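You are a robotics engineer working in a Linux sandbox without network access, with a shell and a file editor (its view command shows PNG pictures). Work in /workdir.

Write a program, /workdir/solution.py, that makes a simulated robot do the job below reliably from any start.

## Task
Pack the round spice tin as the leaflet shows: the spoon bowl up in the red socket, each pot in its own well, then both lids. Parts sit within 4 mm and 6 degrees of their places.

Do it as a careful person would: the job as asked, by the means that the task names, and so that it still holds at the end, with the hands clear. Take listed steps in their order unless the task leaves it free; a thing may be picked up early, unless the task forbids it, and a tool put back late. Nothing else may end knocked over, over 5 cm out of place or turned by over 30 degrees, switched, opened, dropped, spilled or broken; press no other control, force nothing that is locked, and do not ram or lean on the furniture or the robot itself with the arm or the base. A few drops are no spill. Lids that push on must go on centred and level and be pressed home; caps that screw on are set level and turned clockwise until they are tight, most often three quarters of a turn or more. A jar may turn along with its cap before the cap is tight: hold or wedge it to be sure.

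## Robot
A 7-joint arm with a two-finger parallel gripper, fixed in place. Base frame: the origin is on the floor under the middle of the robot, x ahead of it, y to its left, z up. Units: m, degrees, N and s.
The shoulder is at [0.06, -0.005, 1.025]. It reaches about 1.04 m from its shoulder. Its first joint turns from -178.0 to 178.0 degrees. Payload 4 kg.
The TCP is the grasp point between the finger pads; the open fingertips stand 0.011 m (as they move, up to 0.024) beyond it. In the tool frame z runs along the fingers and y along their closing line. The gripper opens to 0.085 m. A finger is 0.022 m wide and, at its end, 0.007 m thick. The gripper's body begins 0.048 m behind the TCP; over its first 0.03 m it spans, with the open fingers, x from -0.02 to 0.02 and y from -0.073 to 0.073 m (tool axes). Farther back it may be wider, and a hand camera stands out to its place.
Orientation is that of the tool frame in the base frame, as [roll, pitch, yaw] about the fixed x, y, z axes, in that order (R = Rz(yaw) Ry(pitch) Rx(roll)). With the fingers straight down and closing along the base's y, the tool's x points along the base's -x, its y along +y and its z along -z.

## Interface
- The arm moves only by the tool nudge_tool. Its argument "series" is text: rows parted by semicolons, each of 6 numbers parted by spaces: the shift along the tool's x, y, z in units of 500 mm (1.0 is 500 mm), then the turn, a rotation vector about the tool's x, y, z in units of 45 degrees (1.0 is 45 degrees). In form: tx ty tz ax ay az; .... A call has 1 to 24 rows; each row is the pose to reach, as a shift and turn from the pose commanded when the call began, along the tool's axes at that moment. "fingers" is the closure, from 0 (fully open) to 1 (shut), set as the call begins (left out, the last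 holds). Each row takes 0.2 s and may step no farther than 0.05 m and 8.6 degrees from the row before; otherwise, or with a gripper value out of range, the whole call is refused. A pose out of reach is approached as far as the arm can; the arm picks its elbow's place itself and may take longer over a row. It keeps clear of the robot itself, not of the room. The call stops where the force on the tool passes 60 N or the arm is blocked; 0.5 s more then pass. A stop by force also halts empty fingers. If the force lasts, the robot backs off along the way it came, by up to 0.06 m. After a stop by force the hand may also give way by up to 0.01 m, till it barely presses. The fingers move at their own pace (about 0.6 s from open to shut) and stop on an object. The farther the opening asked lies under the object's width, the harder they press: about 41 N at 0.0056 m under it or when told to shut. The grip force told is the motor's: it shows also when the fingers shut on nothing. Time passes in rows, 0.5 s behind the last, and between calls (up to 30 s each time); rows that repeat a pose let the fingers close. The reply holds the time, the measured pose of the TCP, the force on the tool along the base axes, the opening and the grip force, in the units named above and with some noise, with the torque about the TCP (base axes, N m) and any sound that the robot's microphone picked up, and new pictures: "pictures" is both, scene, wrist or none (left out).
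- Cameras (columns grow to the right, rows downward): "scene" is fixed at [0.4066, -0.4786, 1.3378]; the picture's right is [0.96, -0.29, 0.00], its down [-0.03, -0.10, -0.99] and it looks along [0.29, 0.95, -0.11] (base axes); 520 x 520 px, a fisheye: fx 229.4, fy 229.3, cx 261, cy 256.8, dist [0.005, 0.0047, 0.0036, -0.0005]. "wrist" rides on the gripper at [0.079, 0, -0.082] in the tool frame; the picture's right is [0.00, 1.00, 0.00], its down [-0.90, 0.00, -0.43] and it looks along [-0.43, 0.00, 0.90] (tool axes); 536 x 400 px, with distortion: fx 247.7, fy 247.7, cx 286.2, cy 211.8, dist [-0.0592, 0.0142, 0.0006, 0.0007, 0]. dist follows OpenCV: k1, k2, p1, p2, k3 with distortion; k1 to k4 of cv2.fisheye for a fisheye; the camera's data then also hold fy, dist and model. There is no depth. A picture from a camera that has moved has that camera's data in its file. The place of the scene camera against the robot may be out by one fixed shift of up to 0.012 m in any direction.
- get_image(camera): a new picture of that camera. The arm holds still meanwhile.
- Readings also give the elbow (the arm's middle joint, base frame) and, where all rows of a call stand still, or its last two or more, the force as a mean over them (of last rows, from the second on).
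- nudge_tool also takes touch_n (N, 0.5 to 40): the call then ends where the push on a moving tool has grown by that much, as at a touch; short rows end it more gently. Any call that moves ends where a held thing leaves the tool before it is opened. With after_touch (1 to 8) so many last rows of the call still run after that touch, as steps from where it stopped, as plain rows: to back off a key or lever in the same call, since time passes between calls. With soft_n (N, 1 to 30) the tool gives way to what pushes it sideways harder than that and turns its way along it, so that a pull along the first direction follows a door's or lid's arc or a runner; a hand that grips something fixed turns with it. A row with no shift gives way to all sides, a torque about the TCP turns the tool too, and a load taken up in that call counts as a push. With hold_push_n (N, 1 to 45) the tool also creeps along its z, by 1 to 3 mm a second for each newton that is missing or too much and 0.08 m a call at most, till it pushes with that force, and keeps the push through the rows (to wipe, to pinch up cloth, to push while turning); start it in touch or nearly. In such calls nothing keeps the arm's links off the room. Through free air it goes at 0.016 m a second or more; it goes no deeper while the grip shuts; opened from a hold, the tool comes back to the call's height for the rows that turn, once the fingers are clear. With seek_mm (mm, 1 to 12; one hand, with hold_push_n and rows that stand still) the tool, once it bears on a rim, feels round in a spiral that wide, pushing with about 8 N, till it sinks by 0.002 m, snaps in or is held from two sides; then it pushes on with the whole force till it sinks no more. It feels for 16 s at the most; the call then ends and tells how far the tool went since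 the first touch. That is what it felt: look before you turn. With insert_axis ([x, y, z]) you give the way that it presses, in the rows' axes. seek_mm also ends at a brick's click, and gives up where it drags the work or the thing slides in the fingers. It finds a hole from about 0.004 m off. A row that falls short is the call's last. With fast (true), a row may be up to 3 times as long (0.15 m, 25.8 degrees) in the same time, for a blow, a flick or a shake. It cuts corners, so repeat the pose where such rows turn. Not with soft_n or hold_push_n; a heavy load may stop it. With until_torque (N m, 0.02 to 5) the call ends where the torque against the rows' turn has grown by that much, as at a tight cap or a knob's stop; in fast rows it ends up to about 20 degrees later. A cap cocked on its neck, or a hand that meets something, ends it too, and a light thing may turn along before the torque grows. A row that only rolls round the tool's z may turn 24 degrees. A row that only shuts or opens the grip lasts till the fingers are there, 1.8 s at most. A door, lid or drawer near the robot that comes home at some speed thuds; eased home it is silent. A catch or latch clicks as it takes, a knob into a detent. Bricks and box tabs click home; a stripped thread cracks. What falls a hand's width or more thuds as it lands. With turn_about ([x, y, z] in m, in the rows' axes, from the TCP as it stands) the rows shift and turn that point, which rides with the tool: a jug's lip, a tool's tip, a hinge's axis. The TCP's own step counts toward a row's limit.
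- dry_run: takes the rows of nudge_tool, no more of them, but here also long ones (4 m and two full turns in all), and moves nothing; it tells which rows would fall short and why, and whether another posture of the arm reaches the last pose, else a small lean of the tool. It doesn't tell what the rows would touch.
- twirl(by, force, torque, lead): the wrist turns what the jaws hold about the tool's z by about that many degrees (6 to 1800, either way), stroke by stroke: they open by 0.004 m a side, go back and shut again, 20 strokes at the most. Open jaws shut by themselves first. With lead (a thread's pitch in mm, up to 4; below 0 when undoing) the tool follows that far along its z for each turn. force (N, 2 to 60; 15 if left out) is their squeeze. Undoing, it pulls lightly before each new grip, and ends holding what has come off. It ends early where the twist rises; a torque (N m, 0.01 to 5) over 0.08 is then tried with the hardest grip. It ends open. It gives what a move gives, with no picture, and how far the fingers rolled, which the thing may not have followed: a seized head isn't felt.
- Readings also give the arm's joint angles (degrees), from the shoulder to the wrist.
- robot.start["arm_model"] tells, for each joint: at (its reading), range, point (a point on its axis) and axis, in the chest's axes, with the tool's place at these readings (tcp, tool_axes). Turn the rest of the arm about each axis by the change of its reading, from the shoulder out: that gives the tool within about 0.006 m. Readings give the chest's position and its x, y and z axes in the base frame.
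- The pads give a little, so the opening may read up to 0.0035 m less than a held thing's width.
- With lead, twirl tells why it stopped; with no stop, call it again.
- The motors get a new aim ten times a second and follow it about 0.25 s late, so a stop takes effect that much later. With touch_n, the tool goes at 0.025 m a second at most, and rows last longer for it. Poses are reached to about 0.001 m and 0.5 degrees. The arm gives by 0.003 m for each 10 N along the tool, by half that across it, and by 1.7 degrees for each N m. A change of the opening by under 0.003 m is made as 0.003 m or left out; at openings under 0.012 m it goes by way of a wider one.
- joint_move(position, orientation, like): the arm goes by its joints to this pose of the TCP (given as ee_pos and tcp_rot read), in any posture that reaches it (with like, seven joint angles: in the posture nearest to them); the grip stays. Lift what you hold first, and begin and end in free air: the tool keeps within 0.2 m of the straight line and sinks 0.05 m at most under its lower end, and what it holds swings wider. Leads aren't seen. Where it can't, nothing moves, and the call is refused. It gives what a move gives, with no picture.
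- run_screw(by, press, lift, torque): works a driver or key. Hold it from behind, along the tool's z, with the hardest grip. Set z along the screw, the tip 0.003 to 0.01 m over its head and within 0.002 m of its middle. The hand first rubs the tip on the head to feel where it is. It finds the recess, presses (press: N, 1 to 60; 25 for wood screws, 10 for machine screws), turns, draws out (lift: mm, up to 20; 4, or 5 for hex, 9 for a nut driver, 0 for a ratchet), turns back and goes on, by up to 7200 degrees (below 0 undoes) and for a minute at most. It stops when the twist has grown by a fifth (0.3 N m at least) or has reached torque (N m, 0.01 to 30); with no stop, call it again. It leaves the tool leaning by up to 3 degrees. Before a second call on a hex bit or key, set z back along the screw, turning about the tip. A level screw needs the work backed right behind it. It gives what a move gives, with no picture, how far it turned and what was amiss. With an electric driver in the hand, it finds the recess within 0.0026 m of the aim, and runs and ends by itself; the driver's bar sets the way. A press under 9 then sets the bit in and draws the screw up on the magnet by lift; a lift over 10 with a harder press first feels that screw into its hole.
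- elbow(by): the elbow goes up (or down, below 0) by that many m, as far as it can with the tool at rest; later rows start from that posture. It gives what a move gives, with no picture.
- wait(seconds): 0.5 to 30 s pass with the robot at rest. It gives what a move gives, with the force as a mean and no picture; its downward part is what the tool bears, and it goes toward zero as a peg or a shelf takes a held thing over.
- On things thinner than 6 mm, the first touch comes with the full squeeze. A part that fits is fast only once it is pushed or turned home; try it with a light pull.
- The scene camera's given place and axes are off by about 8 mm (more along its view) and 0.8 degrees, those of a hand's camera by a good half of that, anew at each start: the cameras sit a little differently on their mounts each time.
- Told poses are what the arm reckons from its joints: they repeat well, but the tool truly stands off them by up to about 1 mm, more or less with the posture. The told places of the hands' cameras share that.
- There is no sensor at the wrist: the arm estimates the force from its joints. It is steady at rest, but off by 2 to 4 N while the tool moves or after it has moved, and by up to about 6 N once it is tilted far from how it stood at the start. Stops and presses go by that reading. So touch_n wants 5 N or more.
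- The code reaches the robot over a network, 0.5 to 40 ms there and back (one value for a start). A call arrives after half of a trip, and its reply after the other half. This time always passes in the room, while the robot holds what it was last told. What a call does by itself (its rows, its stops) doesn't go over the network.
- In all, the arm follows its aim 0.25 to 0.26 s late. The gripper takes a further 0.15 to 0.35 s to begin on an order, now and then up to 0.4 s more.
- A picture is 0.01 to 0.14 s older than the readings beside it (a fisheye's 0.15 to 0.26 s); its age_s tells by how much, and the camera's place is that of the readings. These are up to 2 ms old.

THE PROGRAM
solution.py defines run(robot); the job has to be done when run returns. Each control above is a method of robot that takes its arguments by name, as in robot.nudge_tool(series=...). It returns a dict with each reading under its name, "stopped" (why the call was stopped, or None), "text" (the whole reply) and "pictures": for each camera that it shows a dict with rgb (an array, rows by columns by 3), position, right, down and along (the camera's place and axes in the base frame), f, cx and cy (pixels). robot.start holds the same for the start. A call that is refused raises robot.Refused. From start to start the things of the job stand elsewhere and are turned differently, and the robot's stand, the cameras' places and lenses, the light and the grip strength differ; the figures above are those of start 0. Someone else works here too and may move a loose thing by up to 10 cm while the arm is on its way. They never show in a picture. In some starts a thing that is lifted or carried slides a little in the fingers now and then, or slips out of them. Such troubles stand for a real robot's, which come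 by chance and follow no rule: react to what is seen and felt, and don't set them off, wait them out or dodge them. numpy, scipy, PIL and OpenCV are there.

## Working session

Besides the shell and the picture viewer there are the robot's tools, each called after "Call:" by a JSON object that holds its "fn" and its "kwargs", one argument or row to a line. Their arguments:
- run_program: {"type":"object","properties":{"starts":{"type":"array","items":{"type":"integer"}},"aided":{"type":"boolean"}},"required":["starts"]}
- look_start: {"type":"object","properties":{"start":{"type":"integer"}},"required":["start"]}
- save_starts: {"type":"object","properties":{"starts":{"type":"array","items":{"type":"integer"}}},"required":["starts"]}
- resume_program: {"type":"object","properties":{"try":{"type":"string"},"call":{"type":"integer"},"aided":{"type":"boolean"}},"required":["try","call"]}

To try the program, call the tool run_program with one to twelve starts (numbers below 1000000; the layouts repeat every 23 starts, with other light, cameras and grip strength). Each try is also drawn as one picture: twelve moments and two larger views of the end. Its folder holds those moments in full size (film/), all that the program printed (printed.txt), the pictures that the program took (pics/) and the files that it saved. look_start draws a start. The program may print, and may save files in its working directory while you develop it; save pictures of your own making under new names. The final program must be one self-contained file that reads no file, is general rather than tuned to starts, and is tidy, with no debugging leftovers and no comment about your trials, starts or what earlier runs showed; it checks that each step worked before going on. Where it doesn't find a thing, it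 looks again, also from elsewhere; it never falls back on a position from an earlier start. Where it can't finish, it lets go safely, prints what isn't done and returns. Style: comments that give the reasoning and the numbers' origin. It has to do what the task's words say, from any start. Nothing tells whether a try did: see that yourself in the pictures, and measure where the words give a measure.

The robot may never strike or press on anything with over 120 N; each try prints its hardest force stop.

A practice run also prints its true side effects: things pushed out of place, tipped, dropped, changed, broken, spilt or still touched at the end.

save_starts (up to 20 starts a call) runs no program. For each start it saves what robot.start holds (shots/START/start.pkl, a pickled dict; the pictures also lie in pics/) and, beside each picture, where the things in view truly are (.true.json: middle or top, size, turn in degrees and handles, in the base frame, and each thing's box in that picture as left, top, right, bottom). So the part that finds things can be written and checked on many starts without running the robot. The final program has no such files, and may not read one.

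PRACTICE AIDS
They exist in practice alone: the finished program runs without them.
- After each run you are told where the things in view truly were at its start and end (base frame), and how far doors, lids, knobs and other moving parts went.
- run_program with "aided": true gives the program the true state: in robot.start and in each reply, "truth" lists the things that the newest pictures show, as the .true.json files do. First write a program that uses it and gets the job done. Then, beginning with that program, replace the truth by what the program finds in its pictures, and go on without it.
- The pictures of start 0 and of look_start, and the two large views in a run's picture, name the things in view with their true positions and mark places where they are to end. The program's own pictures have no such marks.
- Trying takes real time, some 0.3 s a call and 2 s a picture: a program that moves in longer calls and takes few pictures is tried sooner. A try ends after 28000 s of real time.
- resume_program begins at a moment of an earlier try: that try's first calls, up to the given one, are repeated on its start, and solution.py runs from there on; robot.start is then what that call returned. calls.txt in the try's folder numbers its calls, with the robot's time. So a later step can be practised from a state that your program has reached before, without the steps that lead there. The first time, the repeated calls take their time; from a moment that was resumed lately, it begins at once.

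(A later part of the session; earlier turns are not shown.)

View /workdir/v/a.png

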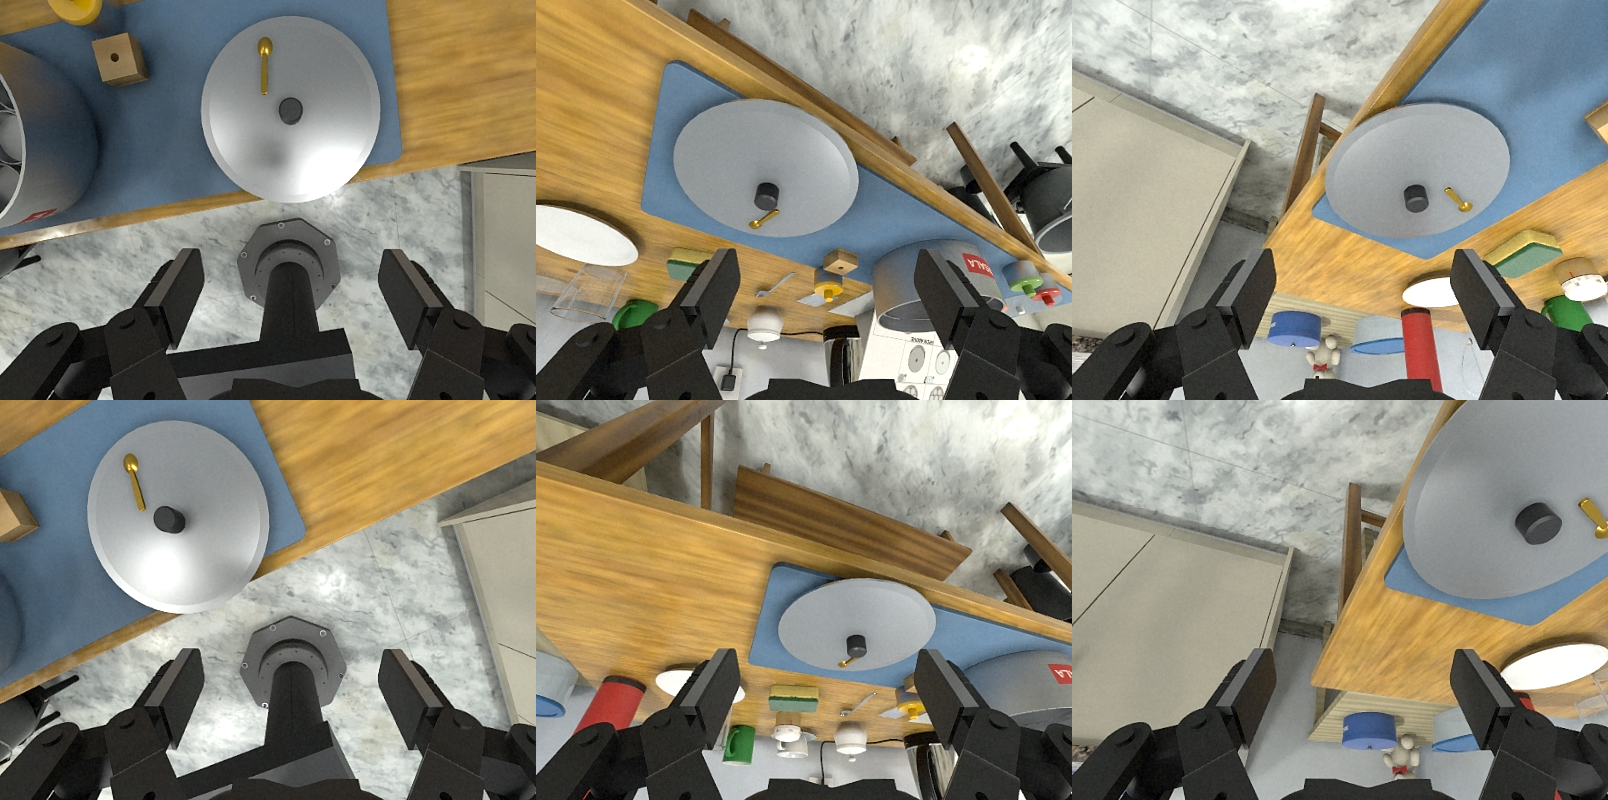

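```bash
cd /workdir && wc -l src/* && cat src/a_base.py src/b_vision.py
```

```text
  167 src/a_base.py
  299 src/b_vision.py
  118 src/c_things.py
  358 src/d_scene.py
   93 src/e_arm.py
  400 src/f_job.py
   62 src/z_debug.py
 1497 total
"""Packs the round spice tin as its leaflet shows: the spoon, the seven pots, then both lids.

All seeing is done with the hand camera. It first calibrates its own mount; things are then found
by fitting their known outlines to the pictures' edges, and pots are told apart by colour. Each part
is looked at before the grasp, in the hand and in its place, and is lowered by touch. A step that
fails is repeated from a new look.

Lengths are in m and angles in degrees. The parts' sizes were measured in calibrated close-ups.
"""
import copy
import itertools
from collections import Counter, namedtuple

import cv2
import numpy as np
from scipy.optimize import least_squares, linear_sum_assignment
from scipy.spatial.transform import Rotation

UP = np.array([0.0, 0.0, 1.0])


class Trouble(Exception):
    """A step did not work out."""


# ---------------------------------------------------------------------------------------- geometry

def wrap(angle):
    return (angle + 180) % 360 - 180


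def unit(angle):
    """Level unit vector(s) at that angle from x."""
    a = np.radians(angle)
    return np.stack([np.cos(a), np.sin(a), np.zeros_like(a)], -1)


def bearing(v):
    return np.degrees(np.arctan2(v[1], v[0]))


def level(v):
    """Length of the level part."""
    return np.linalg.norm(np.asarray(v)[..., :2], axis=-1)


def turn(axes, angles):
    return Rotation.from_euler(axes, angles, degrees=True).as_matrix()


def rotvec(matrix):
    return Rotation.from_matrix(matrix).as_rotvec(degrees=True)


def spin(vector):
    return Rotation.from_rotvec(vector, degrees=True).as_matrix()


class Pose(namedtuple('Pose', 'at axes')):
    """A point and three axes (the matrix's columns)."""

    def __call__(self, points):
        return self.at + np.asarray(points) @ self.axes.T

    def __matmul__(self, other):
        return Pose(self(other.at), self.axes @ other.axes)

    def inverse(self):
        return Pose(-self.axes.T @ self.at, self.axes.T)

    def shifted(self, by):
        return Pose(self.at + by, self.axes)

    def at_height(self, z):
        return Pose(np.r_[self.at[:2], z], self.axes)

    @property
    def tilt(self):
        return np.degrees(np.arccos(np.clip(self.axes[2, 2], -1, 1)))


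def upright(at, yaw=0.0):
    return Pose(np.array(at, float), turn('z', yaw))


# ----------------------------------------------------------------------------------- the arm's build

SHOULDER = np.array([0.06, -0.005, 1.025])
UPPER_ARM, FOREARM, WRIST_TO_TCP = 0.4208, 0.3143, 0.3095       # from the robot's arm model
CAMERA = np.array([0.077, 0.0, -0.082])                         # in the tool frame; for aiming only
CAMERA_TILT = 25.4                                              # toward the fingers
OPEN = 0.085
RELEASE = 0.007                                                 # added to the opening to let go
EMPTY = 0.002                                                   # the thinnest part, the spoon's bowl, reads 2.9 mm


def attitude(side, lean):
    """Tool axes with the camera toward `side` and the fingers tipped that way by `lean`."""
    return turn('z', side) @ turn('y', -lean) @ np.diag([1.0, -1.0, -1.0])


def heading(tool):
    """The `side` of a tool pose, read from its closing line."""
    return bearing(tool.axes[:, 1]) + 90


def leaning(tool):
    """The `lean` of a tool pose."""
    return np.degrees(np.arctan2(tool.axes[2, 0], -tool.axes[2, 2]))


def azimuth(point):
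    return bearing(point - SHOULDER)


def twist(tool):
    """The heading against the arm's plane, which is about the last joint's angle."""
    return wrap(heading(tool) - azimuth(tool.at))


def reachable(tool):
    """Whether the arm gets there elbow up, not quite stretched and with the wrist bent under 110.

    The upper arm has to lean forward: when it stands upright, the shoulder may flip over.
    """
    wrist = tool.at - WRIST_TO_TCP * tool.axes[:, 2] - SHOULDER
    far = np.linalg.norm(wrist)
    if not 0.3 < far < UPPER_ARM + FOREARM - 0.013:
        return False
    out = wrist / far
    along = (UPPER_ARM ** 2 - FOREARM ** 2 + far ** 2) / (2 * far)
    elbow = along * out + np.sqrt(UPPER_ARM ** 2 - along ** 2) * (UP - out * out[2]) / level(out)
    return (elbow @ unit(bearing(wrist)) > UPPER_ARM * np.sin(np.radians(5))
            and (wrist - elbow) @ tool.axes[:, 2] > FOREARM * np.cos(np.radians(110)))


def nearest(tool, allowed):
    """That pose, drawn in toward the robot or pushed out as little as it takes to be allowed."""
    out = unit(azimuth(tool.at))
    others = (tool.shifted(sign * far * out) for far in np.arange(0, 0.2, 0.005) for sign in (-1, 1))
    return next(filter(allowed, others), tool)


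def fingertip(gap):
    """How far the tips stand beyond the TCP: 11 mm when open, more as their 57 mm links swing in."""
    return 0.011 + np.sqrt(0.0571 ** 2 - (0.0376 - (OPEN - gap) / 2) ** 2) - 0.0437


def finger_pieces(gap):
    """The fingers at this opening as convex pieces, each as its corners in the tool frame."""
    y, z = gap / 2, fingertip(gap)
    pieces = [(0.0110, [(y, z), (y + 0.007, z), (y + 0.009, z - 0.038), (y, z - 0.038)]),
              (0.0140, [(y + 0.008, z - 0.030), (y + 0.031, z - 0.046), (y + 0.031, z - 0.056),
                        (y + 0.003, z - 0.050)]),
              (0.0195, [(y + 0.002, z - 0.040), (y + 0.015, z - 0.040), (0.024, -0.078), (0.006, -0.078)]),
              (0.0140, [(y + 0.018, z - 0.047), (y + 0.031, z - 0.047), (0.073, -0.072), (0.04, -0.09)])]
    return [np.array([(x, sign * py, pz) for py, pz in profile for x in (-half, half)])
            for half, profile in pieces for sign in (1, -1)]


def hand_points(gap):
    """Points all over the fingers, the wrist and the camera, for keeping clear of things."""
    fingers = [np.linspace(c, np.roll(c, 2, 0), 8).reshape(-1, 3) for c in finger_pieces(gap)]
    fingers += [edges[::2] * (0, 1, 1) for edges in fingers]
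    wrist = [0.045 * unit(np.arange(0.0, 360, 20)) + z * UP for z in np.arange(-0.075, -0.3, -0.02)]
    camera = CAMERA + list(itertools.product((-0.02, 0, 0.02), (-0.03, 0, 0.03), (-0.03, -0.01, 0.01)))
    return np.concatenate(fingers + wrist + [camera])


# ------------------------------------------------------------------------------------------ seeing

BOARD_COLOUR = np.array([0.33, 0.44, 0.57])      # as parts of the white pot's red, green and blue


def edge_field(image, seen):
    """Per pixel: the edge's direction as a doubled-angle vector, about 1 long at a clean edge; and `seen`.

    Each edge is weighed against its surroundings and the picture's own grain, so that the faint
    outline of the clear lid counts like a glaring one, whatever the light.
    """
    image = cv2.GaussianBlur(image.astype(np.float32), (0, 0), 0.9)
    gx, gy = np.atleast_3d(cv2.Scharr(image, -1, 1, 0), cv2.Scharr(image, -1, 0, 1))
    xx, yy, xy = (gx * gx).sum(2), (gy * gy).sum(2), (gx * gy).sum(2)
    power = xx + yy
    grain = np.percentile(power[seen], 30) if seen.any() else 1.0
    weight = seen / (0.5 * power + 1.5 * cv2.GaussianBlur(power, (0, 0), 2.5) + 6 * grain + 1e-3)
    return np.dstack([(xx - yy) * weight, 2 * xy * weight, seen]).astype(np.float32)


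def tool_pose(reply):
    return Pose(np.array(reply['ee_pos']), turn('xyz', reply['tcp_rot']))


class View:
    """A picture of the hand camera. `mount` is the camera's true pose as seen from its told one."""

    def __init__(self, reply, mount, white=None):
        pic = reply['pictures']['wrist']
        self.image = np.ascontiguousarray(pic['rgb'], np.uint8)
        self.lens = np.array([[pic['f'], 0, pic['cx']], [0, pic.get('fy', pic['f']), pic['cy']], [0, 0, 1.0]])
        self.dist = np.array(pic.get('dist', np.zeros(5)), float)
        u, _, vt = np.linalg.svd(np.c_[pic['right'], pic['down'], pic['along']])    # the axes come rounded
        self.camera = Pose(np.array(pic['position']), u @ vt) @ mount
        self.tool = tool_pose(reply)
        self.fields = {}
        self.seen = np.zeros(self.image.shape[:2], bool)
        self.seen[4:-4, 4:-4] = True
        for corners in finger_pieces(reply['finger_gap']):
            self.seen &= ~self.covered(self.tool(corners))
        self.white = self.find_white(white)

    def covered(self, points):
        """The pixels within the hull of these points, and 2 more all round."""
        cover = np.zeros(self.seen.shape, np.uint8)
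        cv2.fillConvexPoly(cover, cv2.convexHull(np.round(self.project(points)).astype(np.int32)), 1)
        return cv2.dilate(cover, np.ones((5, 5), np.uint8)) > 0

    def find_white(self, known):
        """What white looks like in this light, judged by the board: the bluest thing about."""
        pixels = (cv2.blur(self.image, (5, 5))[self.seen] + 1.0) / BOARD_COLOUR
        blue = np.log(pixels[:, 2] / pixels[:, 0])
        if known is None:       # a look over the table, of which the board fills a tenth
            return np.median(pixels[blue > np.percentile(blue, 94) - 0.12], 0)
        board = np.abs(blue - np.log(known[2] / known[0])) < 0.08        # only the exposure changes
        return known * (np.median(pixels[board, 1]) / known[1] if board.mean() > 0.05 else 1)

    def variant(self, image=None, seen=None):
        other = copy.copy(self)
        other.image = self.image if image is None else image
        other.seen = self.seen if seen is None else self.seen & seen
        other.fields = {}
        return other

    def brass(self):
        """The picture as green less blue, in which the spoon stands out of the grey tin and red socket."""
        return self.variant(image=(self.image @ ([0, 100, -100] / self.white)).astype(np.float32))

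    def project(self, points):
        q = (points - self.camera.at) @ self.camera.axes
        z = np.maximum(q[..., 2], 0.005)
        x, y = q[..., 0] / z, q[..., 1] / z
        r2 = np.minimum(x * x + y * y, 4.0)     # the lens model holds only inside the picture
        k1, k2, p1, p2, k3 = self.dist
        g = 1 + r2 * (k1 + r2 * (k2 + r2 * k3))
        u = x * g + 2 * p1 * x * y + p2 * (r2 + 2 * x * x)
        v = y * g + 2 * p2 * x * y + p1 * (r2 + 2 * y * y)
        return np.stack([u * self.lens[0, 0] + self.lens[0, 2], v * self.lens[1, 1] + self.lens[1, 2]], -1)

    def rays(self, pixels):
        """Unit rays through these pixels, in the camera's axes."""
        flat = cv2.undistortPointsIter(np.asarray(pixels, float).reshape(-1, 1, 2), self.lens, self.dist,
                                       None, None, (cv2.TERM_CRITERIA_COUNT, 20, 0))[:, 0]
        rays = np.c_[flat, np.ones(len(flat))]
        return rays / np.linalg.norm(rays, axis=1, keepdims=True)

    def sample(self, points):
        """The picture's values at a two-dimensional array of points, and which of those are seen."""
        pixels = self.project(points).astype(np.float32)
        return (cv2.remap(self.image, pixels, None, cv2.INTER_LINEAR),
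                cv2.remap(self.seen.astype(np.uint8), pixels, None, cv2.INTER_NEAREST) > 0)

    def field(self, blur):
        if blur not in self.fields:
            self.fields[blur] = (cv2.GaussianBlur(self.field(0), (0, 0), blur) if blur
                                 else edge_field(self.image, self.seen))
        return self.fields[blur]


def calibrate(views):
    """How the camera truly sits on its mount, which is told only to about 10 mm and 1 degree.

    With the right mount, the rays to a speck of the room from any two arm poses meet. Also gives
    the number of ray pairs that then meet within half a pixel.
    """
    sift = cv2.SIFT_create(nfeatures=1500, contrastThreshold=0.015)
    specks = []
    for view in views:
        grey = cv2.cvtColor(view.image, cv2.COLOR_RGB2GRAY)
        grey = cv2.convertScaleAbs(grey, alpha=200 / max(np.percentile(grey, 98), 1))
        keys, marks = sift.detectAndCompute(grey, view.seen.astype(np.uint8))
        if len(keys) > 10:
            # OpenCV's SIFT doubles the picture first, which shifts its points by a quarter pixel.
            specks.append((view.camera, view.rays(np.array([k.pt for k in keys]) - 0.25), marks))
    pairs = []
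    for (one, rays, marks), (other, other_rays, other_marks) in itertools.combinations(specks, 2):
        match = np.array([(m.queryIdx, m.trainIdx) for m, n in cv2.BFMatcher().knnMatch(marks, other_marks, k=2)
                          if m.distance < 0.65 * n.distance])
        if len(match) >= 8 and np.linalg.norm(one.at - other.at) > 0.03:
            pairs.append((one, rays[match[:, 0]], other, other_rays[match[:, 1]]))

    def misses(x):
        mount = Pose(x[:3] / 1000, spin(x[3:] / 10))     # mm and tenths of a degree
        out = [x / 100]                                  # keeps a poorly shown figure near zero
        for one, rays, other, other_rays in pairs:
            one, other = one @ mount, other @ mount
            a, b = rays @ one.axes.T, other_rays @ other.axes.T
            na, nb = np.cross(other.at - one.at, a), np.cross(other.at - one.at, b)
            out.append(views[0].lens[0, 0] * (na * b).sum(1) / np.sqrt((na ** 2 + nb ** 2).sum(1)))
        return np.concatenate(out)

    x = np.zeros(6)
    for pixels in (3, 1, 0.4):
        x = least_squares(misses, x, loss='cauchy', f_scale=pixels).x
    return Pose(x[:3] / 1000, spin(x[3:] / 10)), int((np.abs(misses(x)[6:]) < 0.5).sum())


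# An outline is a list of pieces. A piece takes the eye's place in the thing's own frame and gives
# points on the edges seen from there, with their directions.

def ring(radius, z, drop=0.0, count=48, centre=(0.0, 0.0)):
    """A circle about the thing's z; on the side facing the eye it shows `drop` lower (a cylinder)."""
    normals = unit(np.arange(count) * 360.0 / count)
    points = np.r_[centre[:2], z] + radius * normals

    def piece(eye):
        facing = ((eye - points) * normals).sum(1) > 0
        return points - np.outer(facing * drop, UP), np.cross(UP, normals)
    return piece


def line(start, end, count):
    points, way = np.linspace(start, end, count), np.subtract(end, start)
    return lambda eye: (points, np.tile(way / np.linalg.norm(way), (count, 1)))


def cylinder(radius, low, high, fillet, count):
    """The silhouette of a cylinder about the thing's z whose edges are rounded by `fillet`."""
    normals = unit(np.arange(3 * count) * 120.0 / count)
    ways = np.cross(UP, normals)

    def piece(eye):
        grazed = unit(bearing(eye) + np.degrees(np.arccos(min(radius / level(eye), 1))) * np.array([1, -1]))
        parts = [(radius * grazed + z * UP, [UP, UP]) for z in np.linspace(low + fillet, high - fillet, count)]
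        for z, end in ((low + fillet, -1), (high - fillet, 1)):
            cores = (radius - fillet) * normals + z * UP
            out = np.cross(ways, eye - cores)
            out /= np.linalg.norm(out, axis=1, keepdims=True) * np.where(out[:, 2:] * end > 0, 1, -1)
            shown = (out * normals).sum(1) > 0
            parts.append(((cores + fillet * out)[shown], ways[shown]))
        return [np.concatenate(part) for part in zip(*parts)]
    return piece


def seam(radius, z):
    """A line round a cylinder, as far as it faces the eye."""
    normals = unit(np.arange(0.0, 360, 7.5))

    def piece(eye):
        shown = normals[normals @ eye > radius]
        return radius * shown + z * UP, np.cross(UP, shown)
    return piece


def trace(outline, eye):
    return [np.concatenate(part) for part in zip(*(piece(eye) for piece in outline))]


def support(views, outline, pose, changes=np.zeros((1, 6)), blur=0):
    """How well the pictures' edges follow the outline: 0 by chance, 0.5 to 0.8 for the real thing.

    One figure for each change of the pose (a shift and a turn, in the pose's own axes).
    """
    places, axes = pose(changes[:, :3])[:, None], (pose.axes @ spin(changes[:, 3:])).transpose(0, 2, 1)
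    total = seen = size = 0
    for view in views:
        points, ways = trace(outline, pose.inverse()(view.camera.at))
        points = places + points @ axes
        pixels = view.project(points)
        du, dv = np.moveaxis(view.project(points + 1e-4 * ways @ axes) - pixels, -1, 0)
        field = cv2.remap(view.field(blur), pixels.astype(np.float32), None, cv2.INTER_LINEAR)
        along = (field[..., 0] * (dv * dv - du * du) - field[..., 1] * 2 * du * dv) / (du * du + dv * dv + 1e-12)
        total, seen, size = total + along.sum(1), seen + field[..., 2].sum(1), size + points.shape[1]
    # A pose gains nothing by hiding: at least a quarter of the outline counts as seen.
    return total / np.maximum(seen, size / 4)


def fit(views, outline, pose, shift, turning=(0, 0, 0), pivot=0.0, blurs=(2, 2, 1, 1, 1, 0, 0, 0, 0)):
    """The pose near this one that the edges support best, and that support.

    `shift` and `turning` tell how far off it may be along and about its own axes; it turns about a
    point `pivot` over its origin. Poses are drawn round it; the best tenth is kept and drawn round
    again, on ever sharper edges.
    """
    rng = np.random.default_rng(0)
    scale = np.diag(np.r_[np.broadcast_to(shift, 3), turning])
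    free = scale.diagonal() > 0
    scale[3:, :3] = np.cross(pivot * UP, np.radians(scale[3:, 3:]))
    mean, cover = np.zeros(6), np.eye(6)
    for blur in blurs:
        draws = rng.multivariate_normal(mean, cover, 240) * free
        # Straying costs a little, or a chance edge would settle what one picture hardly shows.
        scores = support(views, outline, pose, draws @ scale, blur) - 0.004 * (draws ** 2).sum(1)
        best = draws[np.argsort(-scores)[:24]]
        cover = 0.75 * (best - mean).T @ (best - mean) / len(best) + 0.1 * cover
        mean = best.mean(0)
    pose = pose @ Pose((mean @ scale)[:3], spin((mean @ scale)[3:]))
    return pose, float(support(views, outline, pose)[0])


def camera_advance(views, gap):
    """How much farther forward the camera sits than these views have it.

    The arm's own errors leave up to 3 mm of that to `calibrate`. The open pads, which look the same
    in all views, tell it to 0.5 mm by their apparent size.
    """
    y, z = gap / 2, fingertip(gap) + 0.0007
    corners = np.array([(0.01, y + 0.0075, z - 0.035), (0.01, y + 0.0075, z), (0.01, y, z), (-0.01, y, z),
                        (-0.01, y, z - 0.035)])
    pads = [line(0.9 * a + 0.1 * b, 0.1 * a + 0.9 * b, 12)
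            for pad in (corners, corners * (1, -1, 1)) for a, b in zip(pad, pad[1:])]
    still = views[0].variant(image=np.median([view.image for view in views], 0))
    still.seen = np.ones_like(still.seen)
    pose, score = fit([still], pads, still.tool, 0.0015)
    return (still.tool.at - pose.at) @ still.camera.axes[:, 2] if score > 0.5 else 0.0


def scan(views, outline, z, area, count, turns=(np.eye(3),), eye=UP):
    """The `count` likeliest poses with their origin at height z; `area` is two opposite corners.

    The outline is flattened onto that height as it looks from `eye`, given from its origin.
    """
    def flatten(points):
        return (eye + (points - eye) * eye[2] / (eye[2] - points[:, 2:]))[:, :2]

    step = 0.0015
    shapes = [[part @ axes.T for part in trace(outline, axes.T @ eye)] for axes in turns]
    shapes = [(flatten(points), (flatten(points + 1e-4 * ways) - flatten(points)).T) for points, ways in shapes]
    half = int(max(level(points).max() for points, _ in shapes) / step) + 2
    xs, ys = (np.arange(low - half * step, high + half * step, step) for low, high in zip(*area))
    grid = np.stack(np.meshgrid(xs, ys, [z], indexing='ij'), -1)[:, :, 0]
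    field = cv2.GaussianBlur(sum(edge_field(*view.sample(grid)) for view in views), (0, 0), 0.8)
    scores = []
    for points, ways in shapes:
        doubled = 2 * np.radians(bearing(ways))
        kernel = np.zeros((2 * half + 1, 2 * half + 1, 3), np.float32)
        np.add.at(kernel, tuple(np.round(points.T / step).astype(int) + half),
                  np.c_[np.cos(doubled), -np.sin(doubled), np.ones(len(points))])
        a, b, seen = (cv2.filter2D(field[..., k], -1, kernel[..., k])[half:-half, half:-half] for k in range(3))
        scores.append((a + b) / np.maximum(seen, len(points) * max(0.6, len(views) / 4)))
    best = np.max(scores, 0)
    peaks = np.argwhere((best == cv2.dilate(best, np.ones((13, 13), np.uint8))) & (best > 0.1))
    peaks = peaks[np.argsort(-best[tuple(peaks.T)])[:count]]
    return [Pose(grid[i + half, j + half], turns[np.argmax([s[i, j] for s in scores])]) for i, j in peaks]


def along_sight(views, outline, pose, eye):
    """For a pose seen from that eye: the height and slope that all views support best, and that support."""
    sight = pose.inverse()(eye) / (eye - pose.at)[2]
    changes = np.array([(*sight * rise, 0, slope, 0) for rise in np.arange(-0.015, 0.016, 0.003)
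                        for slope in range(-15, 16, 5)])
    scores = support(views, outline, pose, changes, 1)
    best = changes[np.argmax(scores)]
    return pose @ Pose(best[:3], spin(best[3:])), scores.max()


def colour(views, points):
    """Red less green and green less blue, as parts of the three's sum; and that sum's logarithm.

    Taken from the darker half of the samples, since the lamp's glare can whiten most of a lid.
    """
    samples = np.concatenate([values[seen] / view.white for view in views
                              for values, seen in [view.sample(points[None])]])
    if len(samples) < len(points) / 4:
        return np.full(3, 9.0)
    r, g, b = np.median(samples[np.argsort(samples.sum(1))[:len(samples) // 2 + 1]], 0) + 0.02
    return np.array([(r - g) / (r + g + b), (g - b) / (r + g + b), np.log(r + g + b)])
```

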